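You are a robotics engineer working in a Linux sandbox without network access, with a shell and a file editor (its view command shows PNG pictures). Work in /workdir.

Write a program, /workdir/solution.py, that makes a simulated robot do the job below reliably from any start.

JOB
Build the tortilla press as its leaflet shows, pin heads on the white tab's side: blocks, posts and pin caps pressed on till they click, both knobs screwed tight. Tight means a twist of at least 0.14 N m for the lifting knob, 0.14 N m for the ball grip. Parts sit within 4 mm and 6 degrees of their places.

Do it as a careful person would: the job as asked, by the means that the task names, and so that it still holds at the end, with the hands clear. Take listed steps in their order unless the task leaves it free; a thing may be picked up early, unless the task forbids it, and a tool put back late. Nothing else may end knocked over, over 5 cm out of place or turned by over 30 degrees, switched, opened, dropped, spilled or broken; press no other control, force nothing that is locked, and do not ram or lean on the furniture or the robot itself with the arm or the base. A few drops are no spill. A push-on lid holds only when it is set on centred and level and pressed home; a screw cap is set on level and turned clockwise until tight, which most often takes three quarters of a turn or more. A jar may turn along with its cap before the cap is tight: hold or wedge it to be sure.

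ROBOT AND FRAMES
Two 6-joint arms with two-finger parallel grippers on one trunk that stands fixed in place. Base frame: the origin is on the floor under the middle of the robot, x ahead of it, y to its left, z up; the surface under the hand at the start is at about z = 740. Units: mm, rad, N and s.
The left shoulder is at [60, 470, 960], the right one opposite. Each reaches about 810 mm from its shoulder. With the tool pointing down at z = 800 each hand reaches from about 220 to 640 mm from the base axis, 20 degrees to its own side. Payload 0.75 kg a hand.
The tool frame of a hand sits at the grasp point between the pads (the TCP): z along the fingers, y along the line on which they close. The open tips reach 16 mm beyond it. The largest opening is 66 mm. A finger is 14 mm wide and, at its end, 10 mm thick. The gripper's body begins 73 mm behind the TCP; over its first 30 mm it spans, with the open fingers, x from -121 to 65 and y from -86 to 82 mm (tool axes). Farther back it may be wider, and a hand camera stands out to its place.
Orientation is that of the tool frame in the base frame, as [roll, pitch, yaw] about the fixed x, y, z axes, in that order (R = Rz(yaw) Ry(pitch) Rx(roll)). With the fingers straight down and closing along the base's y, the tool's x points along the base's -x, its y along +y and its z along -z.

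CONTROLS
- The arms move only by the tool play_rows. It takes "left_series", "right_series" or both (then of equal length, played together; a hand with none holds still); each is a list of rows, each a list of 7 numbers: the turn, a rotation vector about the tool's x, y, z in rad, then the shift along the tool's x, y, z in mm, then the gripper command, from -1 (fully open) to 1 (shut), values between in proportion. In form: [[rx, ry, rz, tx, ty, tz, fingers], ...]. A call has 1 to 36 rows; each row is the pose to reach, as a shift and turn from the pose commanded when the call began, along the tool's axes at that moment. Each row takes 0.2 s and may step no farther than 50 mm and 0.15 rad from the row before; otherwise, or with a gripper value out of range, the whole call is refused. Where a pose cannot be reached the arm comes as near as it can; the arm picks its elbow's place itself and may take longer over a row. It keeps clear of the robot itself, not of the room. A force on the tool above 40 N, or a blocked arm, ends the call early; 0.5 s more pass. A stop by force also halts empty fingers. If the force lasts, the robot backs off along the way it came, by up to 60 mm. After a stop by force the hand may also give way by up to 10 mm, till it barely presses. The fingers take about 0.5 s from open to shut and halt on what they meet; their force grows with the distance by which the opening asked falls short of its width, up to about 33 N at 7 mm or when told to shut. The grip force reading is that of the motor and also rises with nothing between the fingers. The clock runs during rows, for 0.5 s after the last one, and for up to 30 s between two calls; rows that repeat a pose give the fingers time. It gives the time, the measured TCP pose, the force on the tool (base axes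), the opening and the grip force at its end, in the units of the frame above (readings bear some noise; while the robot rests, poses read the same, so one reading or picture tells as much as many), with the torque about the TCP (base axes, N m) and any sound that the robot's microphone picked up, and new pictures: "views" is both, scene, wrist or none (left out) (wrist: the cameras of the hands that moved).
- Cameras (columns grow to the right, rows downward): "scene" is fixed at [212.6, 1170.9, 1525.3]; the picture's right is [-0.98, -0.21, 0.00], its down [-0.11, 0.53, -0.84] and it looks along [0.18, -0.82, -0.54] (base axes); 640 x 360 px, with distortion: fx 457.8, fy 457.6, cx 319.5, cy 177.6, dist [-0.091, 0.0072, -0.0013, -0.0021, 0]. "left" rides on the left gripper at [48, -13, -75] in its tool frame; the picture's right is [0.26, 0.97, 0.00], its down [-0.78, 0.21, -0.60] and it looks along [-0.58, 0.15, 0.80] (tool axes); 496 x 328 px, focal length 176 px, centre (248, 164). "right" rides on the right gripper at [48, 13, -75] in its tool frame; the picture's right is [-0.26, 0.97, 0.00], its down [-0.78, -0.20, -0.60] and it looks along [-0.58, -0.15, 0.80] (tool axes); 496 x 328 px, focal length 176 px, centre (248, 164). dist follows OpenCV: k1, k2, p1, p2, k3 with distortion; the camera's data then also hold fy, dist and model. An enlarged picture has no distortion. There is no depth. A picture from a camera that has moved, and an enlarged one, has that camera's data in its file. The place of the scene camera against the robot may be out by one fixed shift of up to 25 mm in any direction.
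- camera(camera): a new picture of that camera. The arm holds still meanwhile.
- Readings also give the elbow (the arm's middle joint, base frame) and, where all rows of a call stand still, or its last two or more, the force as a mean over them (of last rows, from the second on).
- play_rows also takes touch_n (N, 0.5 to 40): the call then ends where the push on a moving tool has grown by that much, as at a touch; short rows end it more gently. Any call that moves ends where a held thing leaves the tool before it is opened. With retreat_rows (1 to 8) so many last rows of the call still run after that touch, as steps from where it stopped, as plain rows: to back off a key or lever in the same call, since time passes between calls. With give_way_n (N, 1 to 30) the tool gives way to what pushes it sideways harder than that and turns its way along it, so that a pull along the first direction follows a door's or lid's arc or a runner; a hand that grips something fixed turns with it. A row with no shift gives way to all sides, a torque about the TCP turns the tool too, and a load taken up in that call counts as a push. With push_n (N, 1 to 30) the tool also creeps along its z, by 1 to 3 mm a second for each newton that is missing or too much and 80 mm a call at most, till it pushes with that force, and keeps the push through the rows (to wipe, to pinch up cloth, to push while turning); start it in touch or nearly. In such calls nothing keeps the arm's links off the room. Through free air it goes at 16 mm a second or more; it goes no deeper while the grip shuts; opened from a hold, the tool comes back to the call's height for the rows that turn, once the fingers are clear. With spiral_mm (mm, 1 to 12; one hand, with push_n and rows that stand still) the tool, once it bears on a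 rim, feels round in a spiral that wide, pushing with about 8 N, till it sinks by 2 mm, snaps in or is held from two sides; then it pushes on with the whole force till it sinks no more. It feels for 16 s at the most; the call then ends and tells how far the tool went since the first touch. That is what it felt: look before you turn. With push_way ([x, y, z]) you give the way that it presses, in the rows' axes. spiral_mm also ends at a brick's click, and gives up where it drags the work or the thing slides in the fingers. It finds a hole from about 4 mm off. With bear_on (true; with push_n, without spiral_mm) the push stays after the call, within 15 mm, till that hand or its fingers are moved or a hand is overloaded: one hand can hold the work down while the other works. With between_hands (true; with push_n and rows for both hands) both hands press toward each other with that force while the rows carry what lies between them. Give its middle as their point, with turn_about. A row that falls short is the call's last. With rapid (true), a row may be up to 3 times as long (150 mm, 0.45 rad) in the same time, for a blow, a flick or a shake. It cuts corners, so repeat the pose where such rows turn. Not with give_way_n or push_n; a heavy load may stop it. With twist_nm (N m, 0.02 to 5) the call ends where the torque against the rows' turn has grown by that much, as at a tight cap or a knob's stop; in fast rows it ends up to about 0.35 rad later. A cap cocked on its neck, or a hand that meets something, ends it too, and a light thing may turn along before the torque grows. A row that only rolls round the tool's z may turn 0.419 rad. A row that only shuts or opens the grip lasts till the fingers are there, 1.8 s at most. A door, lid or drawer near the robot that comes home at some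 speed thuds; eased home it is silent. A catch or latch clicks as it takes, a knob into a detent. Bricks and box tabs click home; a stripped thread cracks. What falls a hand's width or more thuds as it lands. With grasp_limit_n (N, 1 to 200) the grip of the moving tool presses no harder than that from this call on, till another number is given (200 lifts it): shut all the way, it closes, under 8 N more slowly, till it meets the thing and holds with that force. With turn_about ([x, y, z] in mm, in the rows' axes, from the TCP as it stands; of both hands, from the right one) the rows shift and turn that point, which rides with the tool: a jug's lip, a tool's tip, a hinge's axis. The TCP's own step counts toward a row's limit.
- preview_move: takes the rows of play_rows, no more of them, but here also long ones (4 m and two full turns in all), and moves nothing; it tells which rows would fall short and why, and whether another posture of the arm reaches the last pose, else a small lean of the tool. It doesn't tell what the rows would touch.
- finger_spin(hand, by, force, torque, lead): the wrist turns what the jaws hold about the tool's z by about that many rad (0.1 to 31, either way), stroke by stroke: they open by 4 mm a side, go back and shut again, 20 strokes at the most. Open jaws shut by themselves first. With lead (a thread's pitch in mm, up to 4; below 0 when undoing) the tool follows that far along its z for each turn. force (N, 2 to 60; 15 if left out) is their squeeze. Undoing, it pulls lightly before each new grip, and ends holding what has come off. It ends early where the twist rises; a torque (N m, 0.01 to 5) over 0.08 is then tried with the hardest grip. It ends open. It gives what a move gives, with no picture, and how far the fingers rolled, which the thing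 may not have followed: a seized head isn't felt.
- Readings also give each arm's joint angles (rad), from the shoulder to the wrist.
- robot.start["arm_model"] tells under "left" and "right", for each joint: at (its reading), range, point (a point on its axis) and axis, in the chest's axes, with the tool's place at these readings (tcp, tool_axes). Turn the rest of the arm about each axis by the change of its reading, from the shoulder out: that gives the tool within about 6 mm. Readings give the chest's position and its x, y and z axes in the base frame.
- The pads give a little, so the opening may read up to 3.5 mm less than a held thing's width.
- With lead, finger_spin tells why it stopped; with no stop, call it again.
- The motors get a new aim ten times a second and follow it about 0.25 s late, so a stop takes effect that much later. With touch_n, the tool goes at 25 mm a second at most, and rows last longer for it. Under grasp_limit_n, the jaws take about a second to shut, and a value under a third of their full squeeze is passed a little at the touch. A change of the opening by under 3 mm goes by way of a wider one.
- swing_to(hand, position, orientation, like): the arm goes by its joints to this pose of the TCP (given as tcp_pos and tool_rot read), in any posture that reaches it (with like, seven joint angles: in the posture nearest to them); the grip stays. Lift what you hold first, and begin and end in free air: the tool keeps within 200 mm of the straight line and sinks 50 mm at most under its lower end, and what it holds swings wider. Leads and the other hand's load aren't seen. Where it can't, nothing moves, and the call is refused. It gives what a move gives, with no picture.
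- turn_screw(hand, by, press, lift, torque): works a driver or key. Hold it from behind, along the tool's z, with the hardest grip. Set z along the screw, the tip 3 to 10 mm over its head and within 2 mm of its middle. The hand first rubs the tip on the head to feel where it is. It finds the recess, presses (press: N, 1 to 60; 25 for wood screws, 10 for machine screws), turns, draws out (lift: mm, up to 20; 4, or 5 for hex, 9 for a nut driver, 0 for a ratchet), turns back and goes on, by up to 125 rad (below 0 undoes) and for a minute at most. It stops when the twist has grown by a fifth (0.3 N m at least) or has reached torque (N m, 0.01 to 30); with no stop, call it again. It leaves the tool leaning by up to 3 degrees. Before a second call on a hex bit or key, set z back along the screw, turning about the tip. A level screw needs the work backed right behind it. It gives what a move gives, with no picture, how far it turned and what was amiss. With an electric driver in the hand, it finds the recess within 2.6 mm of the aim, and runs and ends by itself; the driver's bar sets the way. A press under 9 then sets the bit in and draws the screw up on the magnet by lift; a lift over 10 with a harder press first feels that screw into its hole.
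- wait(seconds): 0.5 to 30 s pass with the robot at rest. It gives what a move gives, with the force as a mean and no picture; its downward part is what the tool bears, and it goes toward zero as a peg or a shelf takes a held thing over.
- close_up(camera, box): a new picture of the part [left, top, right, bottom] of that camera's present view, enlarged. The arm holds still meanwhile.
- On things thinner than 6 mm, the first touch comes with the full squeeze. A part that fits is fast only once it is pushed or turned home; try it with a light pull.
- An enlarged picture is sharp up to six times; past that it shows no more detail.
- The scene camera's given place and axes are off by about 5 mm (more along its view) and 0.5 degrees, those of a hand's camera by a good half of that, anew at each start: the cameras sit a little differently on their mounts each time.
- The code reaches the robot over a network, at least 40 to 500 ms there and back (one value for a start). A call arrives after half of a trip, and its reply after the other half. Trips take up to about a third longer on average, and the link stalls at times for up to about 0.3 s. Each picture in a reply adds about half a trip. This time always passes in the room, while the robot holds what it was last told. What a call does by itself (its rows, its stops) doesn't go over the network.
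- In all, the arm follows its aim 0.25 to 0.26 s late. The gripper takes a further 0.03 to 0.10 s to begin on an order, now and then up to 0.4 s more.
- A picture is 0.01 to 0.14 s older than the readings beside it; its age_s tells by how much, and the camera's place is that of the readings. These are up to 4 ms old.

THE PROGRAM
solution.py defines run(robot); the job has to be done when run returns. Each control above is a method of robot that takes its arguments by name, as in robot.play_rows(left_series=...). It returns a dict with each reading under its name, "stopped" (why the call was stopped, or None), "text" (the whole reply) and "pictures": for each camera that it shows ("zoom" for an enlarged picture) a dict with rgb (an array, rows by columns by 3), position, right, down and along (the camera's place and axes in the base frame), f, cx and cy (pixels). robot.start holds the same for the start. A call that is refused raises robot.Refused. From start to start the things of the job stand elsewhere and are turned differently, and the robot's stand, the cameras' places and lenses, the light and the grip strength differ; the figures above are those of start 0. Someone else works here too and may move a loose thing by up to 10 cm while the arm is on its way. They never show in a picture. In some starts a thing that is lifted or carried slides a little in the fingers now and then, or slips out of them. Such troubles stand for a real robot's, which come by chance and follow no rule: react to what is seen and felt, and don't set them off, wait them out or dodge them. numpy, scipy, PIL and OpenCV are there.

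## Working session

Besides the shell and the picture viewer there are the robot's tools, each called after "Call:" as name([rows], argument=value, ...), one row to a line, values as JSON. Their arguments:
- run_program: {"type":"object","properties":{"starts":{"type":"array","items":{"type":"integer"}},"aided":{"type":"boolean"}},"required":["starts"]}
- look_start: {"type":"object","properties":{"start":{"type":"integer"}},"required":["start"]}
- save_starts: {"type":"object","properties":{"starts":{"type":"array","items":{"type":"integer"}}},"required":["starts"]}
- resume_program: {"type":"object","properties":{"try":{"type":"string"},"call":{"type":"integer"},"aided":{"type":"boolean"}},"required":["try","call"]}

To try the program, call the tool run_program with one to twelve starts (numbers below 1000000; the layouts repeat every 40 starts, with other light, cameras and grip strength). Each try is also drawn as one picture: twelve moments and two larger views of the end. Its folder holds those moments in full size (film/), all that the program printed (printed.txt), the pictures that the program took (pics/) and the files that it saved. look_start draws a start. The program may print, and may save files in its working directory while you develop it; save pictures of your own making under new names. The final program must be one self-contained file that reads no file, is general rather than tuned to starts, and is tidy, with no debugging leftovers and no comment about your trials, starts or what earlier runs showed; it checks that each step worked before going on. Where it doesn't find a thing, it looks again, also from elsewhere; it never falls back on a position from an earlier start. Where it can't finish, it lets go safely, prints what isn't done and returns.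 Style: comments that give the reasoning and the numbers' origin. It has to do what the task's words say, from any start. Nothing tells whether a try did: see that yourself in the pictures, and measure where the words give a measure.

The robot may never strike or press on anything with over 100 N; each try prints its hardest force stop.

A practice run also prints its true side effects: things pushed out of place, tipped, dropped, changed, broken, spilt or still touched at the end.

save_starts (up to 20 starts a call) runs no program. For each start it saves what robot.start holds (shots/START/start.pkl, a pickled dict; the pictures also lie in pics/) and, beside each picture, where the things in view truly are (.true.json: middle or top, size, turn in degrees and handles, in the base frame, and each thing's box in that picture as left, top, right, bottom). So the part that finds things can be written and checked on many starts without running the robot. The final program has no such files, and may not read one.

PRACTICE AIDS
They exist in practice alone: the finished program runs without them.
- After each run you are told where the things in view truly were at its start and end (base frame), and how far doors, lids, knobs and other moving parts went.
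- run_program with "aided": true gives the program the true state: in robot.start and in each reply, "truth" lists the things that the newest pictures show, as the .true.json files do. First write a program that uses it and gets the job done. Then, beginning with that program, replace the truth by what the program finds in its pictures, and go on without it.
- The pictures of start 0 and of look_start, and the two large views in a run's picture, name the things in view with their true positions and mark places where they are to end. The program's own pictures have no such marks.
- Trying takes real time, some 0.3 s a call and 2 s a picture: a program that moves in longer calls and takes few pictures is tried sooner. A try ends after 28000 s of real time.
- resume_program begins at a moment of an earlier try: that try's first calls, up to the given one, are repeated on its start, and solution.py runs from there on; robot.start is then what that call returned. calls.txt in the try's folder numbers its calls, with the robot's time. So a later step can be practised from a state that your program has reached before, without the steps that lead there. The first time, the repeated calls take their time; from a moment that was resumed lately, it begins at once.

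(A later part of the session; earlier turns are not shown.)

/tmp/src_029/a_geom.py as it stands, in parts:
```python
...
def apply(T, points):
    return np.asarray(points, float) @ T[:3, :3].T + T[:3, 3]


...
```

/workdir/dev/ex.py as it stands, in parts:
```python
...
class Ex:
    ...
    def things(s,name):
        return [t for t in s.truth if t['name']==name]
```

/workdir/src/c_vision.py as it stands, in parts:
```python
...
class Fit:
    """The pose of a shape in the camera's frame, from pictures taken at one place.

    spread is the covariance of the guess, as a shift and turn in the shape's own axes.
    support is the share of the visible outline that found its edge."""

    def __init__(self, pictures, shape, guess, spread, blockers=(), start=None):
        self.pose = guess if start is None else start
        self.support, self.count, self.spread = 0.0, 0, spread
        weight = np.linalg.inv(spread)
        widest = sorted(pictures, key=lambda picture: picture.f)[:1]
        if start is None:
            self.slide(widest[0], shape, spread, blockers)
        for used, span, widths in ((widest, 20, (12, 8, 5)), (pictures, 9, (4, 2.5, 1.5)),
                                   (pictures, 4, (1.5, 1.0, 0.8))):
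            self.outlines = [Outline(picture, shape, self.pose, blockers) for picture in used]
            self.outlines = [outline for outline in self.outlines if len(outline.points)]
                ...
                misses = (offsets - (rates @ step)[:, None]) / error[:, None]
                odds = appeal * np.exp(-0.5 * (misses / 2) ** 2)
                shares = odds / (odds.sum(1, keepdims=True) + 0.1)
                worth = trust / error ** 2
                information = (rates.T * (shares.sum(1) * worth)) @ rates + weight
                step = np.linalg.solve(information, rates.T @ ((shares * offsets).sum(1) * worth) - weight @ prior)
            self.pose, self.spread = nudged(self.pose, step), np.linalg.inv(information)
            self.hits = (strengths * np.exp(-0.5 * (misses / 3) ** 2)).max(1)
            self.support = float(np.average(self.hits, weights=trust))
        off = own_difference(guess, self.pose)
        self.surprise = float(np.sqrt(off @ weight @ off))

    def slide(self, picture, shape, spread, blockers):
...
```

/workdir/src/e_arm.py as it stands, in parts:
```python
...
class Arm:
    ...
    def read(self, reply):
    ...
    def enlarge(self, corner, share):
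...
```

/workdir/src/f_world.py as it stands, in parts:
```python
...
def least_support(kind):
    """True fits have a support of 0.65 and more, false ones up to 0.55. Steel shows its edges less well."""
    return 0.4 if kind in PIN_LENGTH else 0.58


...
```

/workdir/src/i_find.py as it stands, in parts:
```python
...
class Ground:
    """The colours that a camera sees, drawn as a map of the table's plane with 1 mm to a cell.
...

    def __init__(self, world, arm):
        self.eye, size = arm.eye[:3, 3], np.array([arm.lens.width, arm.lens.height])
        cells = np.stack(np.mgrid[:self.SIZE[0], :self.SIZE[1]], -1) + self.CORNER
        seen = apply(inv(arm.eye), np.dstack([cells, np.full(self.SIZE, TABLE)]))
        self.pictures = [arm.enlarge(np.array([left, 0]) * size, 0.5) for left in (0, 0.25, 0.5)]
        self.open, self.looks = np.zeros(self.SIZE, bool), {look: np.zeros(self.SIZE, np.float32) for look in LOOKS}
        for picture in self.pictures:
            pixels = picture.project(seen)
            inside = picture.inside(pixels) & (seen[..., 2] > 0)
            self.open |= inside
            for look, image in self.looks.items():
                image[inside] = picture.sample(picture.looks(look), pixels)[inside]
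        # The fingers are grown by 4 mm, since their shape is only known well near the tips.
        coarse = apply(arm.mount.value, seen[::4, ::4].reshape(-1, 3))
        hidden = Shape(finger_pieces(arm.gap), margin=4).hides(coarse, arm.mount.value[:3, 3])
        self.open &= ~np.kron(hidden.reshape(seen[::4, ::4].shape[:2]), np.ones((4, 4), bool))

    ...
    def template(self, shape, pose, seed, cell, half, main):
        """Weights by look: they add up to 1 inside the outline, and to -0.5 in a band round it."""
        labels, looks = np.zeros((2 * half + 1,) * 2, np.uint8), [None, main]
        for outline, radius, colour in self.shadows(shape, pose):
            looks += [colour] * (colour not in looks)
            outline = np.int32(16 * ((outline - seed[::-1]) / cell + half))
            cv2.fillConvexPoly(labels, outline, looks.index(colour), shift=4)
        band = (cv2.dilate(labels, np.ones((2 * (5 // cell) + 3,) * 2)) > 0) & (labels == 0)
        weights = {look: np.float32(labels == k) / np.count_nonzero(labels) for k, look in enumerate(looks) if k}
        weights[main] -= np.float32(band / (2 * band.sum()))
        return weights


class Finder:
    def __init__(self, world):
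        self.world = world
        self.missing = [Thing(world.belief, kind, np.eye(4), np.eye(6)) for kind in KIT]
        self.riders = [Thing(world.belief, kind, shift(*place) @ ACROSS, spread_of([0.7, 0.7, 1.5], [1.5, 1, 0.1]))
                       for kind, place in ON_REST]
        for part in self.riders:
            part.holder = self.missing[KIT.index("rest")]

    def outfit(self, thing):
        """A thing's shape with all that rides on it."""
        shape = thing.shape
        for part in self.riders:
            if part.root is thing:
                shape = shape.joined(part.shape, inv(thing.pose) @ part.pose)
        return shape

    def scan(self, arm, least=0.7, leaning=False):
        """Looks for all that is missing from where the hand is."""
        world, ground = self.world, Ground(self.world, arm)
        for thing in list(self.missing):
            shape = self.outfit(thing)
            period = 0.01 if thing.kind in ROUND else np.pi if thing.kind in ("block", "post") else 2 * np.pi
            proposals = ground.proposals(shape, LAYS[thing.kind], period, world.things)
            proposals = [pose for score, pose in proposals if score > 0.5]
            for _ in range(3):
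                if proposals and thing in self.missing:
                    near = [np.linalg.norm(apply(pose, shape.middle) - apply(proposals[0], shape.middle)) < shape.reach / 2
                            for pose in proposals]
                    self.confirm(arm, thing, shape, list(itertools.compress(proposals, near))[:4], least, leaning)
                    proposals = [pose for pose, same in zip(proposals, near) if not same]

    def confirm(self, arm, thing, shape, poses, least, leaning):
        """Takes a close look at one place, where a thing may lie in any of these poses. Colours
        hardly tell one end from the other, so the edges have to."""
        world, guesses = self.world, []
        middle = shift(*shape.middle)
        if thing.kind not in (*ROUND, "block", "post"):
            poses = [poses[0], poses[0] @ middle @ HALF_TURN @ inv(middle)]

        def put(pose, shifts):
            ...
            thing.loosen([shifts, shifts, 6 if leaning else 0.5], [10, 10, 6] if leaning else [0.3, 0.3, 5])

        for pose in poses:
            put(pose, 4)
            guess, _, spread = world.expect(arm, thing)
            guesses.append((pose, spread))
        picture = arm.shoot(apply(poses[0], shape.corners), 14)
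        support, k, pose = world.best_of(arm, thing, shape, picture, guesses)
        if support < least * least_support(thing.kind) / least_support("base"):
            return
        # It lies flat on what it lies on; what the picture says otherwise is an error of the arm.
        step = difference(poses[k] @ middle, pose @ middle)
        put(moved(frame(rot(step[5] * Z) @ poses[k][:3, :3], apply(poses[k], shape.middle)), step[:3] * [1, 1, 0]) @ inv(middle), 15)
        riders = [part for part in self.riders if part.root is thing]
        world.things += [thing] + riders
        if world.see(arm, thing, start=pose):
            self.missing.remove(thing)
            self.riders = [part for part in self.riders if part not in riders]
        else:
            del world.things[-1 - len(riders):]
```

```bash
cd /workdir; cat dev/surv.py dev/mock.py dev/load.py tr.sh; ls runs | tr '\n' ' '; cat dev/dry5.py
```

```text
"""offline test of the finder on recorded surveys"""
from harness import *
import harness
from prog import *
class Fake:
    def __init__(s,d): s.start=d['start']; s.view=None; s.n=0
    def close_up(s,camera,box):
        s.n+=1; v=s.view; w=v['pics'][0]
        if 'big' not in v:
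            big=cv2.resize(w['rgb'],None,fx=4,fy=4,interpolation=cv2.INTER_CUBIC)
            for k,p in enumerate(v['pics'][1:]): big[328*(k//4):328*(k//4+1),496*(k%4):496*(k%4+1)]=p['rgb']
            v['big']=big
        z=496/(box[2]-box[0]); k=z/4; big=v['big']
        if k<0.9: big=cv2.GaussianBlur(big,(0,0),0.4/k)
        M=np.array([[k,0,-box[0]*z+(k-1)/2],[0,k,-box[1]*z+(k-1)/2]])
        p=dict(w,rgb=cv2.warpAffine(big,M,(496,328),flags=cv2.INTER_LINEAR),f=w['f']*z,cx=(w['cx']-box[0])*z,cy=(w['cy']-box[1])*z)
        return dict(pictures=dict(zoom=p),text='')
bo=World.best_of
def best_of(self,arm,thing,shape,picture,guesses):
    back, bl = inv(arm.eye), self.blockers(arm, thing)
    fits=[Fit([picture], shape, back @ p, s, bl) for p,s in guesses]; r=bo(self,arm,thing,shape,picture,guesses)
    if V: print('   confirm',thing.kind,r[2][:3,3].round(0),[(round(f.support,2),f.count,round(f.surprise,1)) for f in fits],S.scores)
    S.ims.append(overlay(picture,shape,[back@guesses[r[1]][0],back@r[2]],bl)); S.lab.append(f'{thing.kind} {r[0]:.2f}'); return r
World.best_of=best_of
pr=Ground.proposals
def proposals(self,*a):
    r=pr(self,*a); S.scores=np.array([x[0] for x in r[:5]]); S.ground=self; return r
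Ground.proposals=proposals
V=os.environ.get('V')
for run in sys.argv[1:]:
    d=pickle.load(open(f'/workdir/runs/{run}/survey.pkl','rb')); R=Fake(d); w=S.world=World(R); F=Finder(w); S.ims=[]; S.lab=[]; t=time.time(); done=set(); truth={}
    for i in (0,3,2,1,4,5,6):
        v=R.view=d['views'][i]; arm=w.arms[v['side']=='right']
        for a in w.arms: a.read(v['reply'])
        for x in v['truth']: truth[x['name'],tuple(x['centre'])]=x
        if V: print('view',v['side'],v['target'])
        if arm not in done:
            arm.tint=table_tint(arm.shoot().rgb); ok=w.find_fingers(arm); done.add(arm)
            if not ok: print('fingers not found')
            for b in w.all('base'):
                if not w.see(arm,b): print('base not seen by right')
        if F.missing: F.scan(arm)
    T=[true_pose(x) for x in truth.values() if x['name'] in NAMES and x['centre'][1]<500]; out=[]
    for th in w.things:
        c=[(np.linalg.norm(apply(p,th.shape.middle)-th.middle),p) for k,p in T if k==th.kind]
        if not c: out.append(f'{th.kind} ?'); continue
        e,p=min(c,key=lambda x:x[0]); a=wrap(yaw_of(th.pose)-yaw_of(p),np.pi if th.kind in('block','post') else 2*np.pi)/DEG
        if th.kind not in('cap','long pin','short pin'): out.append(f'{th.kind} {e:.0f}'+('' if th.kind in ROUND else f'/{a:.0f}')+('' if lies_well(th) else ' LAY'))
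    print(run,'missing',[m.kind for m in F.missing],'|','; '.join(out),'| pics',R.n,f'cpu {time.time()-t:.0f}')
    sys.path.insert(0,'/workdir'); from mont import mont
    mont(S.ims[:24],'/tmp/m.png',6,0.6,S.lab)
"""A kinematic stand-in for the robot, with perfect sight: finds slips of the pen and planning failures."""
import sys; sys.path.insert(0,'/workdir/dev')
from harness import *
from prog import *
from scipy.spatial.transform import Rotation
class Mock:
    Refused=Exception
    def __init__(s,n): s.start=pickle.load(open(f'/workdir/shots/{n}/start.pkl','rb')); s.r={k:v for k,v in s.start.items() if k!='pictures'}; s.cmd={}; s.done=set(); s.turned=0; s.width=0
    def play_rows(s,**k):
        r=dict(s.r,text='',stopped=None); f=getattr(S,'fitting',None)
        for a in S.world.arms:
            rows=k.get(a.side+'_series')
            if not rows: continue
            assert len(rows)<=36; R=np.array([[0]*6+[0]]+rows)
            T=[nudged(a.command,np.r_[x[3:6],x[:3]]) for x in R]
            for A,B in zip(T,T[1:]):
                d=own_difference(A,B); assert np.linalg.norm(d[:3])<=50 and (np.linalg.norm(d[3:])<=.15 or np.abs(d[:5]).max()<1e-4 and abs(d[5])<.419),d
            c=a.angles(T[-1]); q=c-a.sag(c); q=c-a.sag(q)-(2*a.ways-1)*Posture(a,q).friction(); t=Posture(a,q).tool
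            if not np.isfinite(a.effort(t)) and (a.angles(t)[2]<.25 or abs(a.angles(t)[5])>3.1): log('OUT OF REACH',a.side,t[:3,3],q)
            r[a.side+'_tcp_pos']=t[:3,3]; r[a.side+'_tool_rot']=Rotation.from_matrix(t[:3,:3]).as_euler('xyz')
            names=[x.name for x in traceback.extract_stack()]
            if 'grasp' in names and 'set_fingers' in names: s.width=S.take.grip.width-.5
            r[a.side+'_finger_gap']=a.opening if a.opening else (s.width if a.held or 'grasp' in names or 'screw' in names else 0)
            r[a.side+'_torque']=[0,0,0]
            if 'screw' in names:
                if 'twist_nm' in k: s.turned+=abs(R[-1][2])
                if s.turned>19: r[a.side+'_torque']=[0,0,.3]
            else: s.turned=0
        if f and f.part not in s.done and f.arm.held is f.part and (f.part.kind in('block','post') and f.short()<2 or sum('series' in x for x in k)==2): s.done.add(f.part); r['text']='heard: snap'
        r['clock']=s.r['clock']+.2*len(next(v for x,v in k.items() if 'series' in x))+.6; s.r=r; return r
if __name__=='__main__':
    trace_all(); World.see=lambda *a,**k:True; World.find_fingers=lambda *a:True
    g=Hands.grasp
    def grasp(self,part,take): S.take=take; return g(self,part,take)
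    Hands.grasp=grasp
    os.makedirs('/tmp/mock',exist_ok=True)
    for n in map(int,sys.argv[1:]):
        S.truth={}; S.world=None; S.n=0; S.log=open(f'/tmp/mock/{n}.txt','w',buffering=1); S.fitting=None; t=time.time()
        J=Job(Proxy(Mock(n))); w=S.world=J.world; cheat(w,n); J.base=w.all('base')[0]
        try:
            for name,f,*a in J.steps(): log('#### step',name); f(*a)
            print(n,'ok',S.n,round(S.clock),'cpu',round(time.time()-t))
        except Exception: print(n,name); traceback.print_exc(limit=-4)
"""Loads the source sections into one namespace, as the built program has them."""
import glob,os
def source(upto='z'):
    return '\n\n'.join(open(f).read() for f in sorted(glob.glob('/workdir/src/*.py')) if os.path.basename(f)[0]<=upto)
def load(ns,upto='z'):
    for f in sorted(glob.glob('/workdir/src/*.py')):
        if os.path.basename(f)[0]<=upto: exec(compile(open(f).read(),f,'exec'),ns)
#!/bin/bash
# compact trace: tr.sh run first last  (F=1: all fits)
awk -v a=${2:-0} -v b=${3:-99999} '$1>=a && $1<=b' runs/$1/trace.txt | { if [ -z "$F" ]; then grep -Ev "fit .* ok sup .* sur [0-2]\.|  = |pick |line_up|let_go|fetch |leave "; else cat; fi; } | sed -E 's/^ *([0-9]+) +[0-9.]+ /\1 /; s/ sd \[.*//; s/ trim \[[^]]*\]//; s/\]z\[[^]]*\]/]/g; s/ True//; s/ +/ /g; s/\[ /[/g; s/ \]/]/g; s/\. / /g; s/\.\]/]/g; s/\.0([],])/\1/g; s/, \{\}//g; s/, /,/g' | cut -c1-${W:-200}
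002_start1 003_start1 004_start1 005_start1 006_start1 007_start1 007_start2 007_start3 008_start1 008_start2 009_start1 010_start1 011_start1 011_start2 012_start1 012_start2 012_start3 013_start18 014_start18 015_start18 016_start1 016_start14 016_start18 017_start18 018_start18 019_start18 020_start18 021_start1 021_start2 022_start1 022_start2 023_start1 024_start1 025_start16 025_start18 026_start0 026_start2 026_start3 026_start5 027_start0 028_start1 028_start3 028_start5 028_start6 029_start1 029_start10 029_start2 029_start3 029_start4 029_start5 029_start7 029_start9 import sys; sys.path.insert(0,'/workdir/dev')
from mock import *
trace_all(); World.see=lambda *a,**k:True; World.find_fingers=lambda *a:True
g=Hands.grasp
def grasp(self,part,take): S.take=take; return g(self,part,take)
Hands.grasp=grasp
for a in sys.argv[1:]:
    n,kind=a.split(':'); n=int(n)
    S.truth={}; S.world=None; S.n=0; S.log=open(f'/tmp/mock/x.txt','w',buffering=1); S.fitting=None
    J=Job(Proxy(Mock(n))); w=S.world=J.world; cheat(w,n); J.base=w.all('base')[0]
    try:
        for name,f,*a in J.steps(): f(*a)
    except Trouble as e: print(n,e)
    part=J.loose(kind); print(part.pose[:3,3],yaw_of(part.pose)/DEG)
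    d=lambda h:(h.arm.side,round(float(h.cost),1),ALL_GRIPS[kind].index(h.grip.square),h.grip is not h.grip.square)
    takes=J.planner.takes(part); print('takes',[d(h) for h in sorted(takes,key=lambda h:h.cost)][:14])
    seat={'lever':LEVER_SEAT,'long pin':PIN_SEATS['long pin']@shift(z=-16)}[kind]
    puts=J.planner.puts(part,J.base.pose@seat); print('puts',[d(h) for h in sorted(puts,key=lambda h:h.cost)][:14])
    ways=[(a,g.pose,g.opening) for a in w.arms for g in GRIPS[kind]]
    sp,c=J.planner.spots(part,LAYS[kind][:1],ways); print(len(sp),np.isfinite(c).any(0).sum())
    obstacles=w.obstacles(skip=[part]); names=[t.kind for t in w.things if t is not part]
    for arm in w.arms:
        for i,g in enumerate(GRIPS[kind][:16]):
            T=likenesses(kind,part.pose)[0]@g.pose; c=awkward(arm,T)
            if np.isfinite(c): print(arm.side,i,round(float(c),1),[(n,round(float(gap_between(palm(25),T,[o],9)),1),round(float(gap_between(hand(25),T,[o],9)),1)) for n,o in zip(names,obstacles) if gap_between(hand(25),T,[o],9)<9])
```

```bash
cd /workdir; python3 - <<'E'
import re
p='src/i_find.py'; s=open(p).read()
s=s.replace("np.float32(labels == k) / np.count_nonzero(labels) for k","np.float32((labels == k) / np.count_nonzero(labels)) for k")
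open(p,'w').write(s)
E
cd dev; V=1 python3 surv.py 029_start4 2>&1 | tail -50
```

```text
view left (350, 110)
   confirm base [435. 142. 741.] [(0.84, 364, 3.0), (0.75, 362, 2.9)] [0.8  0.76 0.73 0.71 0.65]
   confirm plate [385. 358. 740.] [(0.78, 400, 4.6), (0.43, 400, 5.7)] [0.64 0.6  0.59 0.42 0.12]
   confirm post [261.   5. 760.] [(0.13, 225, 1.3), (0.11, 238, 1.4), (0.1, 155, 1.0)] [0.61 0.57 0.57 0.56 0.52]
   confirm post [355. -80. 741.] [(0.14, 273, 2.4), (0.18, 278, 2.7), (0.17, 275, 2.7)] [0.61 0.57 0.57 0.56 0.52]
   confirm post [ 442. -249.  752.] [(0.38, 211, 5.7), (0.38, 211, 5.7)] [0.61 0.57 0.57 0.56 0.52]
   confirm post [261.   5. 760.] [(0.13, 225, 1.3), (0.11, 238, 1.4), (0.1, 155, 1.0)] [0.61 0.57 0.57 0.56 0.52]
   confirm post [355. -80. 741.] [(0.14, 273, 2.4), (0.18, 278, 2.7), (0.17, 275, 2.7)] [0.61 0.57 0.57 0.56 0.52]
   confirm post [ 442. -249.  752.] [(0.38, 211, 5.7), (0.38, 211, 5.7)] [0.61 0.57 0.57 0.56 0.52]
   confirm block [348. -94. 759.] [(0.78, 230, 5.6), (0.76, 230, 5.6), (0.16, 246, 4.7), (0.34, 227, 4.2)] [1.36 1.36 1.27 1.27 1.18]
   confirm block [298. -49. 767.] [(0.39, 233, 3.3), (0.41, 238, 3.7), (0.32, 228, 2.9), (0.11, 236, 1.1)] [1.36 1.36 1.27 1.27 1.18]
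   confirm block [ 418. -228.  741.] [(0.24, 264, 5.6), (0.18, 258, 3.9), (0.18, 260, 3.9), (0.24, 264, 6.0)] [1.36 1.36 1.27 1.27 1.18]
   confirm block [348. -94. 759.] [(0.78, 230, 5.6), (0.76, 230, 5.6), (0.16, 246, 4.7), (0.34, 227, 4.2)] [1.36 1.36 1.27 1.27 1.18]
   confirm block [298. -49. 767.] [(0.39, 233, 3.3), (0.41, 238, 3.7), (0.32, 228, 2.9), (0.11, 236, 1.1)] [1.36 1.36 1.27 1.27 1.18]
   confirm block [ 418. -228.  741.] [(0.24, 264, 5.6), (0.18, 258, 3.9), (0.18, 260, 3.9), (0.24, 264, 6.0)] [1.36 1.36 1.27 1.27 1.18]
   confirm ball [ 358. -179.  742.] [(0.15, 190, 4.4), (0.12, 187, 4.4), (0.11, 194, 3.5), (0.15, 188, 4.2)] [1.18 1.15 1.14 1.13 1.11]
   confirm ball [ 367. -217.  751.] [(0.21, 180, 4.7), (0.16, 186, 4.2)] [1.18 1.15 1.14 1.13 1.11]
   confirm knob [295.   3. 760.] [(0.31, 111, 4.0), (0.67, 197, 4.2), (0.77, 147, 4.3)] [1.07 1.01 1.   0.38 0.32]
view left (350, 390)
view left (570, 390)
   confirm disc [567. 385. 736.] [(0.73, 358, 3.3), (0.57, 370, 5.9)] [1.31 1.24 1.16 1.16 1.04]
   confirm lever [584. 163. 740.] [(0.89, 330, 2.9), (0.83, 334, 2.6)] [0.96 0.95 0.83 0.36 0.35]
   confirm block [583. 131. 740.] [(0.42, 262, 5.0), (0.41, 260, 4.6)] [0.51 0.51 0.49 0.49 0.48]
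   confirm block [583. 131. 740.] [(0.42, 262, 5.0), (0.41, 260, 4.6)] [0.51 0.51 0.49 0.49 0.48]
view left (570, 110)
   confirm post [ 646. -254.  757.] [(0.28, 268, 3.6), (0.25, 270, 1.5), (0.27, 330, 4.5)] [0.96 0.94 0.94 0.9  0.9 ]
   confirm post [669. -66. 749.] [(0.36, 222, 0.9), (0.36, 222, 0.9)] [0.96 0.94 0.94 0.9  0.9 ]
   confirm post [626. -35. 739.] [(0.27, 256, 1.9), (0.84, 216, 2.6), (0.8, 212, 2.7), (0.27, 256, 1.6)] [0.96 0.94 0.94 0.9  0.9 ]
   confirm post [ 652. -263.  752.] [(0.26, 265, 1.4), (0.25, 266, 2.3), (0.29, 261, 3.6), (0.24, 321, 6.2)] [0.96 0.9  0.84 0.8  0.8 ]
   confirm post [ 610. -203.  743.] [(0.81, 359, 2.9), (0.79, 356, 2.9), (0.35, 336, 2.4), (0.36, 334, 2.4)] [0.96 0.9  0.84 0.8  0.8 ]
   confirm block [528. -51. 740.] [(0.47, 241, 1.2), (0.46, 241, 1.1), (0.28, 279, 2.2), (0.43, 267, 1.6)] [0.85 0.85 0.83 0.83 0.83]
   confirm block [524. -95. 748.] [(0.4, 236, 0.5), (0.4, 239, 2.2), (0.39, 246, 1.8), (0.4, 236, 0.5)] [0.85 0.85 0.83 0.83 0.83]
   confirm block [ 525. -101.  760.] [(0.36, 180, 0.9), (0.34, 188, 2.2)] [0.85 0.85 0.83 0.83 0.83]
   confirm block [528. -51. 740.] [(0.47, 241, 1.2), (0.46, 241, 1.1), (0.28, 279, 2.2), (0.43, 267, 1.6)] [0.85 0.85 0.83 0.83 0.83]
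   confirm block [524. -95. 748.] [(0.4, 236, 0.5), (0.4, 239, 2.2), (0.39, 246, 1.8), (0.4, 236, 0.5)] [0.85 0.85 0.83 0.83 0.83]
   confirm block [ 525. -101.  760.] [(0.36, 180, 0.9), (0.34, 188, 2.2)] [0.85 0.85 0.83 0.83 0.83]
view right (350, 110)
   confirm block [310. -60. 740.] [(0.81, 130, 0.9), (0.81, 130, 0.9), (0.55, 121, 5.0), (0.81, 130, 1.1)] [1.34 1.34 1.25 1.25 1.25]
   confirm block [ 387. -114.  760.] [(0.41, 158, 1.9), (0.41, 158, 1.6)] [0.84 0.79 0.79 0.77 0.77]
   confirm block [ 381. -112.  740.] [(0.83, 138, 1.9), (0.81, 139, 2.0), (0.83, 138, 1.9), (0.81, 139, 2.0)] [0.84 0.79 0.79 0.77 0.77]
   confirm ball [ 373. -197.  737.] [(0.87, 114, 2.2), (0.87, 114, 2.2), (0.61, 122, 1.9), (0.61, 122, 1.9)] [1.38 1.33 1.32 1.3  1.29]
view right (350, -110)
   confirm rest [ 499. -107.  738.] [(0.59, 400, 2.4), (0.29, 400, 3.2)] [0.68 0.67 0.67 0.66 0.35]
view right (570, -110)
   confirm rest [ 497. -110.  738.] [(0.66, 400, 2.2), (0.29, 400, 3.7)] [0.71 0.71 0.41 0.32 0.3 ]
029_start4 missing ['rest'] | base 9/1; plate 6/0; knob 10 LAY; disc 13/-0; lever 14/-0; post 10/1; post 11/1; block 10/0; block 10/-0; ball 12 | pics 74 cpu 75
```

View /tmp/m.png

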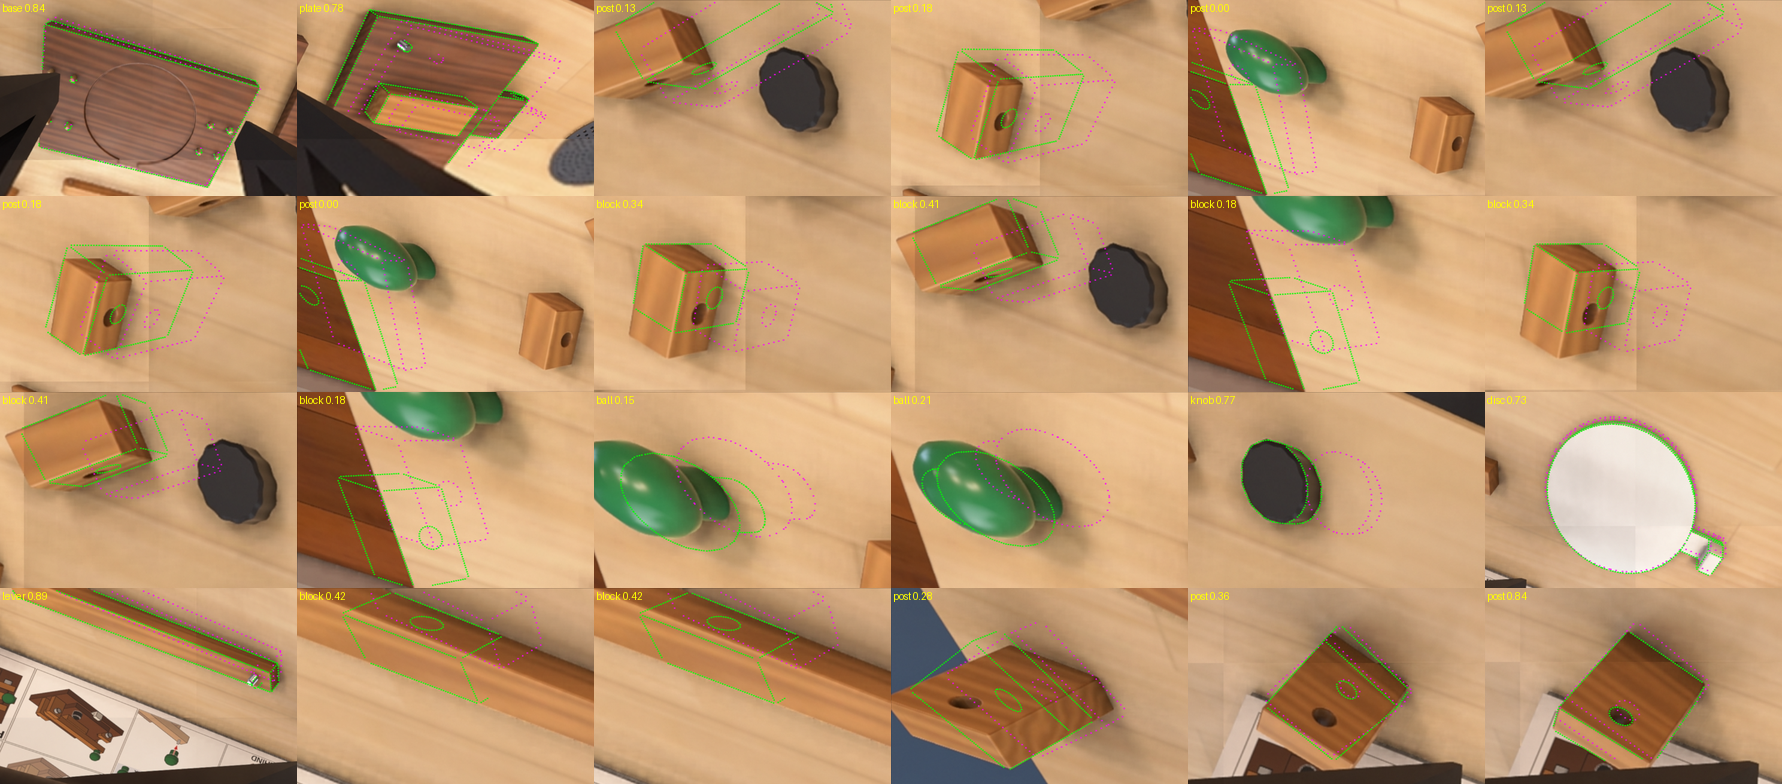

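```bash
cd /workdir; python3 - <<'E'
p='src/i_find.py'; s=open(p).read()
s=s.replace('''    def __init__(self, world, arm):
        self.eye, size = arm.eye[:3, 3], np.array([arm.lens.width, arm.lens.height])
''','''    def __init__(self, arm, pictures):
        self.eye = arm.eye[:3, 3]
''')
s=s.replace('''        self.pictures = [arm.enlarge(np.array([left, 0]) * size, 0.5) for left in (0, 0.25, 0.5)]
''','')
s=s.replace("for picture in self.pictures:","for picture in pictures:")
old=s[s.index("    def scan(self"):s.index("    def confirm(")]
new='''    def scan(self, arm, least=0.7, fallen=False, leaning=False):
        """Looks for all that is missing from where the hand is."""
        pictures, ground = [arm.enlarge(np.array([left * arm.lens.width, 0]), 0.5) for left in (0, 0.25, 0.5)], None
        failed = set()
        for thing in list(self.missing):
            if thing.kind in failed:
                continue
            # Each find tells more of where the camera is, so the map is drawn anew.
            ground, shape = ground or Ground(arm, pictures), self.outfit(thing)
            period = 0.01 if thing.kind in ROUND else np.pi if thing.kind in ("block", "post") else 2 * np.pi
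            proposals = ground.proposals(shape, LAYS[thing.kind][:None if fallen else 1], period, self.world.things)
            proposals = [pose for score, pose in proposals if score > 0.55]
            failed.add(thing.kind)
            for _ in range(3):
                if not proposals:
                    break
                near = [np.linalg.norm(apply(pose, shape.middle) - apply(proposals[0], shape.middle)) < shape.reach / 2
                        for pose in proposals]
                if self.confirm(arm, thing, shape, list(itertools.compress(proposals, near))[:4], least, leaning):
                    ground, failed = None, failed - {thing.kind}
                    break
                proposals = [pose for pose, same in zip(proposals, near) if not same]

'''
s=s.replace(old,new)
s=s.replace('''least_support("base"):
            return
''','''least_support("base"):
            return False
''')
s=s.replace('''        if world.see(arm, thing, start=pose):
            self.missing.remove(thing)
            self.riders = [part for part in self.riders if part not in riders]
        else:
            del world.things[-1 - len(riders):]''','''        if not world.see(arm, thing, start=pose):
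            del world.things[-1 - len(riders):]
            return False
        self.missing.remove(thing)
        self.riders = [part for part in self.riders if part not in riders]
        return True''')
open(p,'w').write(s)
E
cd dev; V=1 python3 surv.py 029_start4 2>&1 | tail -50
```

```text
view left (350, 110)
   confirm base [435. 142. 741.] [(0.84, 364, 3.0), (0.75, 362, 2.9)] [0.8  0.76 0.73 0.71 0.65]
   confirm plate [385. 358. 740.] [(0.78, 400, 1.7), (0.65, 400, 5.2)] [0.7  0.69 0.65 0.41 0.14]
   confirm post [292. -47. 741.] [(0.3, 255, 3.5)] [0.59 0.56 0.43 0.42 0.41]
   confirm post [355. -81. 740.] [(0.18, 303, 1.0)] [0.59 0.56 0.43 0.42 0.41]
   confirm block [ 370. -110.  740.] [(0.81, 231, 1.4), (0.81, 231, 1.5), (0.81, 231, 1.4)] [1.3  1.28 1.15 1.14 0.63]
   confirm block [302. -55. 740.] [(0.81, 242, 0.3), (0.81, 242, 1.3)] [1.28 0.95 0.64 0.63 0.58]
   confirm ball [ 358. -196.  738.] [(0.85, 193, 1.8), (0.85, 192, 1.9), (0.85, 191, 1.8), (0.86, 192, 2.1)] [1.38 1.25 1.23 0.88 0.55]
   confirm knob [295.   2. 740.] [(0.67, 197, 0.4)] [1.06 0.33 0.27 0.25]
view left (350, 390)
view left (570, 390)
   confirm disc [568. 385. 737.] [(0.72, 357, 3.2), (0.57, 376, 6.4)] [1.31 1.26 1.17 1.15 1.  ]
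   confirm lever [581. 160. 739.] [(0.84, 338, 1.0), (0.89, 332, 1.3)] [1.02 1.   0.82 0.47 0.34]
view left (570, 110)
   confirm post [623. -37. 739.] [(0.48, 255, 4.1), (0.85, 213, 2.1)] [0.88 0.81 0.76 0.72 0.44]
   confirm post [ 605. -206.  743.] [(0.81, 361, 3.0), (0.81, 361, 2.4), (0.34, 338, 2.4)] [0.72 0.68 0.67 0.43 0.43]
view right (350, 110)
   confirm knob [299.  -3. 740.] [(0.64, 168, 0.3)] [1.06]
view right (350, -110)
   confirm rest [ 498. -108.  738.] [(0.61, 400, 2.6), (0.3, 400, 3.1)] [0.68 0.67 0.66 0.64 0.31]
   confirm knob [297.  -1. 740.] [(0.71, 167, 0.2), (0.7, 166, 0.8)] [ 0.83  0.62 -0.2 ]
view right (570, -110)
   confirm rest [ 497. -109.  737.] [(0.65, 400, 2.7), (0.3, 400, 4.0)] [0.71 0.71 0.69 0.49 0.3 ]
029_start4 missing ['rest'] | base 9/0; plate 8/-0; block 7/-0; block 8/-0; ball 9; disc 13/-0; lever 11/-1; post 10/1; post 9/0; knob 6 | pics 52 cpu 42
```

View /tmp/m.png

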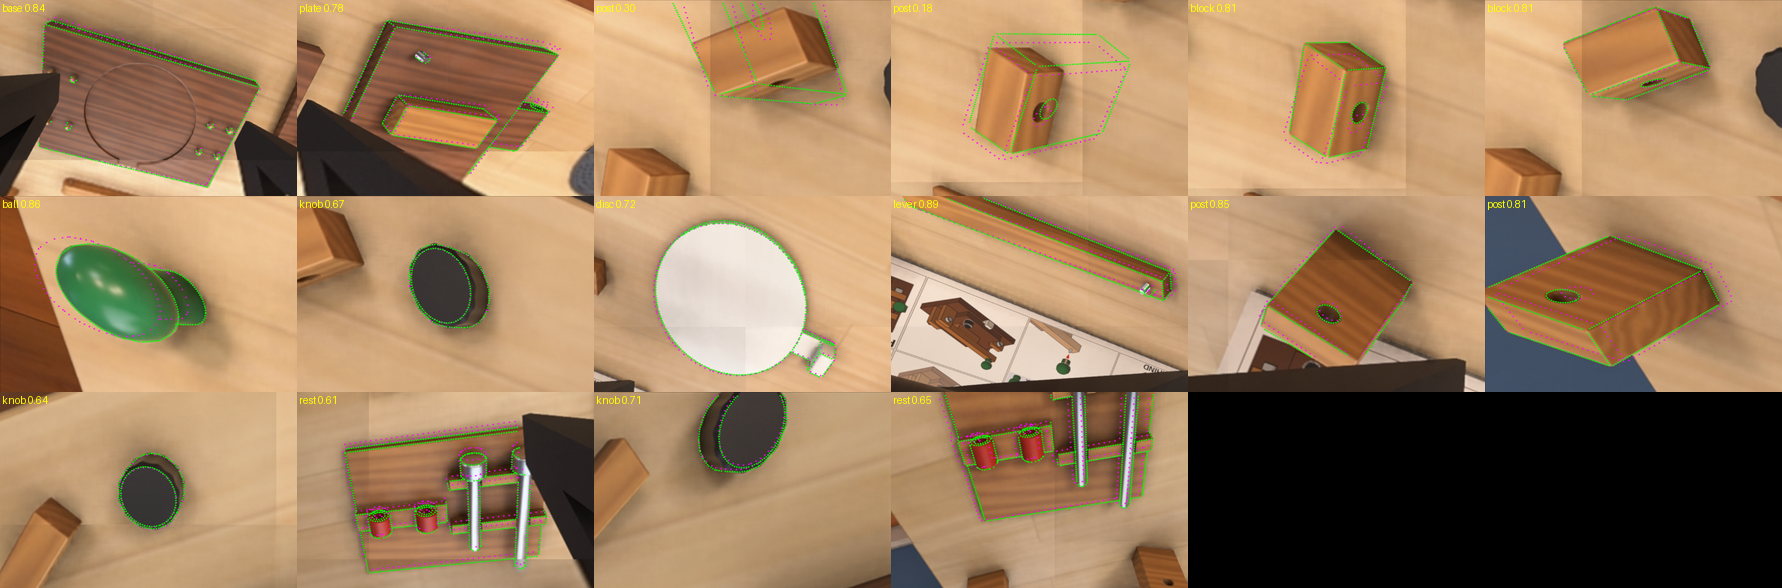

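```bash
cd /workdir; python3 - <<'E'
p='src/c_vision.py'; s=open(p).read()
s=s.replace('''    support is the share of the visible outline that found its edge."""''','''    support is the share of the visible outline that found its edge, details the same without the
    shape's main piece."""''')
s=s.replace("self.support, self.count, self.spread = 0.0, 0, spread","self.support, self.details, self.count, self.spread = 0.0, 0.0, 0, spread")
s=s.replace('''            self.support = float(np.average(self.hits, weights=trust))
''','''            self.support = float(np.average(self.hits, weights=trust))
            minor = np.concatenate([o.piece != 0 for o in self.outlines])
            self.details = self.hits[minor].sum() / (minor.sum() + 2)
''')
open(p,'w').write(s)
p='dev/surv.py'; s=open(p).read()
s=s.replace("[(round(f.support,2),f.count,round(f.surprise,1)) for f in fits]","[(round(f.support,2),round(float(f.details),2),f.count,round(f.surprise,1)) for f in fits]")
open(p,'w').write(s)
p='src/i_find.py'; s=open(p).read()
s=s.replace("least=0.7, fallen","fallen").replace("[:4], least, leaning","[:4], leaning").replace("poses, least, leaning","poses, leaning").replace('''least * least_support(thing.kind) / least_support("base")''',"least_support(thing.kind)")
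open(p,'w').write(s)
E
cd dev; (V=1 python3 surv.py 029_start1 029_start2 029_start3 029_start4 > /tmp/s1.txt 2>&1 &  V=1 python3 surv.py 029_start5 029_start7 029_start9 029_start10 > /tmp/s2.txt 2>&1; wait); cat /tmp/s1.txt /tmp/s2.txt | grep -E "base|lever|rest|missing|disc|plate|rror|fingers" | cut -c1-220
```

```text
   confirm base [399. 104. 739.] [(0.91, 0.81, 363, 1.5), (0.83, 0.1, 363, 1.3)] [1.02 1.02 1.   0.68 0.66]
   confirm plate [337. 376. 739.] [(0.85, 0.74, 400, 0.9), (0.68, 0.47, 400, 4.7)] [1.12 1.09 1.08 0.74 0.56]
   confirm disc [534. 377. 739.] [(0.82, 0.69, 288, 1.8), (0.61, 0.03, 286, 6.8)] [1.26 1.18 1.16 1.13 1.12]
   confirm lever [549. 114. 741.] [(0.85, 0.09, 400, 1.6), (0.88, 0.36, 400, 1.7)] [0.77 0.77 0.63 0.48 0.44]
   confirm rest [ 530. -107.  739.] [(0.81, 0.78, 400, 0.8), (0.37, 0.24, 400, 4.4)] [0.67 0.63 0.34 0.27 0.18]
029_start1 missing [] | base 3/1; plate 9/1; post 3/2; block 5/1; knob 4; disc 1/2; lever 6/1; rest 3/1; post 3/1; block 0/1; ball 5 | pics 50 cpu 39
   confirm base [408. 110. 738.] [(0.86, 0.75, 341, 1.7), (0.79, 0.13, 335, 1.2)] [0.88 0.86 0.83 0.76 0.57]
   confirm plate [372. 380. 746.] [(0.7, 0.68, 400, 4.2), (0.57, 0.44, 400, 7.9)] [0.83 0.82 0.8  0.73 0.46]
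   confirm disc [551. 333. 738.] [(0.7, 0.55, 395, 3.1), (0.58, 0.02, 365, 4.9)] [1.31 1.2  1.17 1.16 1.13]
   confirm lever [634. -73. 737.] [(0.75, 0.41, 373, 2.7), (0.67, 0.17, 386, 2.8)] [1.03 0.82 0.61 0.41 0.34]
   confirm rest [ 525. -118.  737.] [(0.7, 0.67, 400, 2.3), (0.34, 0.16, 400, 2.3)] [0.87 0.86 0.73 0.69 0.39]
029_start2 missing [] | base 6/-1; plate 9/-0; post 4/-1; block 4/-1; block 6/-1; ball 7; knob 4; disc 9/-1; lever 6/-1; post 6/-1; rest 8/-1 | pics 50 cpu 37
   confirm base [411.  88. 742.] [(0.89, 0.82, 349, 3.7), (0.81, 0.1, 349, 3.7)] [0.97 0.95 0.66 0.61 0.5 ]
   confirm plate [356. 354. 740.] [(0.8, 0.71, 400, 0.6), (0.63, 0.45, 400, 4.7)] [0.92 0.91 0.91 0.52 0.28]
   confirm disc [606. 402. 739.] [(0.75, 0.54, 369, 0.9), (0.66, 0.02, 320, 6.5)] [1.3  1.15 1.14 1.1  1.09]
   confirm lever [535. 162. 740.] [(0.85, 0.19, 380, 0.5), (0.86, 0.39, 390, 0.9)] [0.97 0.89 0.87 0.44 0.41]
   confirm rest [ 524. -112.  738.] [(0.77, 0.76, 400, 1.8), (0.37, 0.23, 400, 4.6)] [0.61 0.56 0.45 0.26 0.21]
029_start3 missing [] | base 10/-1; plate 9/-0; post 11/-1; block 12/-1; block 12/-0; ball 11; disc 8/-0; lever 11/-0; rest 11/-0; post 11/-0; knob 10 | pics 43 cpu 36
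   confirm base [435. 142. 741.] [(0.84, 0.78, 364, 3.0), (0.75, 0.08, 362, 2.9)] [0.8  0.76 0.73 0.71 0.65]
   confirm plate [385. 358. 740.] [(0.78, 0.71, 400, 1.7), (0.65, 0.5, 400, 5.2)] [0.7  0.69 0.65 0.41 0.14]
   confirm disc [568. 385. 737.] [(0.72, 0.55, 359, 3.3), (0.56, 0.04, 376, 6.6)] [1.31 1.26 1.17 1.15 1.  ]
   confirm lever [581. 160. 739.] [(0.83, 0.14, 340, 0.9), (0.89, 0.34, 336, 0.9)] [1.02 1.   0.82 0.45 0.35]
   confirm rest [ 498. -108.  737.] [(0.61, 0.61, 400, 2.7), (0.3, 0.14, 400, 3.1)] [0.68 0.67 0.66 0.64 0.31]
029_start4 missing [] | base 9/0; plate 8/-0; block 7/-0; block 8/-0; ball 8; knob 8; disc 14/-1; lever 12/-1; post 10/1; post 9/0; rest 7/-1 | pics 47 cpu 41
   confirm base [386. 120. 735.] [(0.91, 0.83, 343, 2.5), (0.81, 0.12, 337, 2.4)] [1.08 1.04 0.89 0.71 0.68]
   confirm plate [396. 363. 740.] [(0.76, 0.71, 400, 0.5), (0.59, 0.44, 400, 4.6)] [0.86 0.85 0.84 0.49 0.15]
   confirm disc [568. 372. 739.] [(0.74, 0.66, 314, 2.4), (0.56, 0.02, 265, 5.7)] [1.31 1.19 1.05 0.53 0.51]
   confirm lever [562. 141. 740.] [(0.9, 0.68, 386, 0.4), (0.84, 0.04, 377, 0.5)] [0.75 0.75 0.66 0.63 0.59]
   confirm rest [ 549. -131.  736.] [(0.78, 0.75, 400, 3.3), (0.4, 0.26, 400, 7.2)] [0.63 0.62 0.59 0.51 0.21]
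029_start5 missing [] | base 2/-3; plate 13/-2; post 3/-3; ball 12; knob 5; disc 6/-2; lever 7/-2; rest 9/-2; post 7/-3; block 9/-3; block 6/-2 | pics 44 cpu 38
   confirm base [416. 129. 738.] [(0.91, 0.86, 389, 2.0), (0.8, 0.11, 389, 2.0)] [0.96 0.93 0.82 0.8  0.77]
   confirm plate [401. 385. 741.] [(0.75, 0.66, 400, 1.4), (0.64, 0.47, 400, 5.0)] [0.73 0.73 0.7  0.47 0.06]
   confirm disc [663. 380. 737.] [(0.62, 0.09, 314, 2.9), (0.84, 0.83, 262, 7.8)] [1.11 1.09 1.06 1.02 0.92]
   confirm lever [573. 185. 741.] [(0.89, 0.58, 390, 1.7), (0.82, 0.1, 377, 1.3)] [1.14 1.02 0.96 0.34 0.26]
   confirm rest [ 544. -107.  741.] [(0.8, 0.79, 400, 1.0), (0.39, 0.26, 400, 4.4)] [0.62 0.32 0.31 0.3  0.27]
029_start7 missing [] | base 8/2; plate 4/2; post 17/1; block 13/2; block 13/2; knob 16; disc 21/175; lever 15/2; rest 15/2; post 16/2; ball 14 | pics 47 cpu 35
   confirm base [430. 121. 737.] [(0.88, 0.77, 341, 0.8), (0.8, 0.13, 349, 0.7)] [0.88 0.85 0.84 0.67 0.62]
   confirm plate [350. 370. 741.] [(0.83, 0.69, 400, 1.0), (0.67, 0.39, 400, 5.3)] [1.03 1.02 0.99 0.63 0.63]
   confirm disc [568. 349. 741.] [(0.74, 0.61, 322, 1.0), (0.69, 0.03, 268, 6.4)] [1.34 1.22 1.22 1.21 1.2 ]
   confirm lever [591.  98. 741.] [(0.88, 0.29, 400, 1.0), (0.86, 0.18, 400, 1.3)] [0.91 0.91 0.87 0.79 0.68]
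   confirm rest [500. -98. 738.] [(0.75, 0.71, 400, 2.3), (0.3, 0.18, 400, 1.7)] [0.86 0.85 0.77 0.46 0.37]
029_start9 missing [] | base 4/-0; plate 2/-1; block 5/-0; block 5/0; ball 5; knob 5; disc 3/-0; lever 4/-1; post 4/-0; rest 4/-0; post 3/-0 | pics 52 cpu 43
   confirm base [449.  93. 741.] [(0.87, 0.76, 339, 1.9), (0.8, 0.08, 338, 2.0)] [0.71 0.71 0.69 0.48 0.37]
   confirm plate [401. 336. 738.] [(0.82, 0.69, 390, 1.6), (0.46, 0.44, 327, 1.7)] [0.69 0.69 0.66 0.48 0.16]
   confirm lever [287. 371. 740.] [(0.27, 0.05, 243, 1.0), (0.26, 0.07, 252, 0.8)] [0.63 0.61 0.57 0.55 0.45]
   confirm disc [580. 331. 738.] [(0.69, 0.47, 314, 2.4), (0.5, 0.02, 355, 4.8)] [1.13 1.13 1.12 1.   0.86]
   confirm lever [599. 108. 741.] [(0.88, 0.18, 374, 1.5), (0.9, 0.36, 377, 1.8)] [0.83 0.82 0.8  0.76 0.52]
   confirm rest [ 577. -132.  738.] [(0.73, 0.71, 400, 1.6), (0.4, 0.24, 400, 3.4)] [0.88 0.84 0.59 0.32 0.31]
029_start10 missing [] | base 7/0; plate 7/0; post 513/-70; block 7/-1; block 557/16; ball 6; disc 5/1; lever 6/-0; rest 5/0; knob 7; post 2/0 | pics 53 cpu 40
```

```bash
cd /workdir/dev; V=1 python3 surv.py 029_start10 2>&1 | cut -c1-200
```

```text
view left (350, 110)
   confirm base [449.  93. 741.] [(0.87, 0.76, 339, 1.9), (0.8, 0.08, 338, 2.0)] [0.71 0.71 0.69 0.48 0.37]
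   confirm plate [401. 336. 738.] [(0.82, 0.69, 390, 1.6), (0.46, 0.44, 327, 1.7)] [0.69 0.69 0.66 0.48 0.16]
   confirm lever [287. 371. 740.] [(0.27, 0.05, 243, 1.0), (0.26, 0.07, 252, 0.8)] [0.63 0.61 0.57 0.55 0.45]
   confirm post [288. 396. 739.] [(0.57, 0.0, 203, 2.2), (0.57, 0.0, 203, 2.5)] [0.75 0.75 0.69 0.67 0.51]
   confirm post [288. 382. 739.] [(0.55, 0.0, 201, 1.5)] [0.75 0.75 0.69 0.67 0.51]
   confirm post [287. 351. 739.] [(0.62, 0.0, 197, 2.0)] [0.75 0.75 0.69 0.67 0.51]
   confirm post [274. 426. 740.] [(0.2, 0.21, 334, 1.1), (0.19, 0.21, 334, 1.5)] [0.62 0.59 0.5  0.5  0.45]
   confirm block [ 357. -162.  740.] [(0.88, 0.77, 312, 0.8), (0.88, 0.77, 312, 3.1)] [1.28 0.82 0.81 0.71 0.64]
   confirm block [289. 465. 740.] [(0.59, 0.0, 133, 1.2), (0.6, 0.0, 133, 1.3), (0.19, 0.04, 174, 1.6)] [0.81 0.71 0.64 0.62 0.62]
   confirm ball [360. -88. 739.] [(0.81, 0.85, 161, 1.8), (0.81, 0.85, 161, 2.0), (0.81, 0.86, 161, 2.0), (0.81, 0.86, 161, 2.1)] [1.4  1.02 1.01 0.94 0.65]
view left (350, 390)
   confirm post [282. 396. 739.] [(0.32, 0.0, 133, 1.7)] [0.63 0.53 0.5  0.33 0.26]
view left (570, 390)
   confirm disc [580. 331. 738.] [(0.69, 0.47, 314, 2.4), (0.5, 0.02, 355, 4.8)] [1.13 1.13 1.12 1.   0.86]
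   confirm lever [599. 108. 741.] [(0.88, 0.18, 374, 1.5), (0.9, 0.36, 377, 1.8)] [0.83 0.82 0.8  0.76 0.52]
view left (570, 110)
   confirm rest [ 577. -132.  738.] [(0.73, 0.71, 400, 1.6), (0.4, 0.24, 400, 3.4)] [0.88 0.84 0.59 0.32 0.31]
view right (350, 110)
   confirm post [278. 218. 739.] [(0.18, 0.0, 312, 1.1)] [0.83 0.75 0.73 0.73 0.73]
   confirm post [277. 171. 739.] [(0.22, 0.0, 223, 1.9)] [0.83 0.75 0.73 0.73 0.73]
   confirm post [277.  40. 740.] [(0.25, 0.0, 200, 1.3), (0.28, 0.0, 150, 1.3)] [0.83 0.75 0.73 0.73 0.73]
   confirm knob [ 332. -226.  737.] [(0.84, 0.7, 150, 2.1), (0.85, 0.73, 150, 1.7), (0.85, 0.73, 150, 1.7)] [1.06 1.04 1.01 0.61 0.16]
view right (350, -110)
   confirm post [ 443. -136.  741.] [(0.79, 0.0, 137, 1.7), (0.79, 0.0, 137, 2.0)] [1.18 1.13 0.98 0.81 0.8 ]
view right (570, -110)
029_start10 missing [] | base 7/0; plate 7/0; post 513/-70; block 7/-1; block 557/16; ball 6; disc 5/1; lever 6/-0; rest 5/0; knob 7; post 2/0 | pics 53 cpu 46
```

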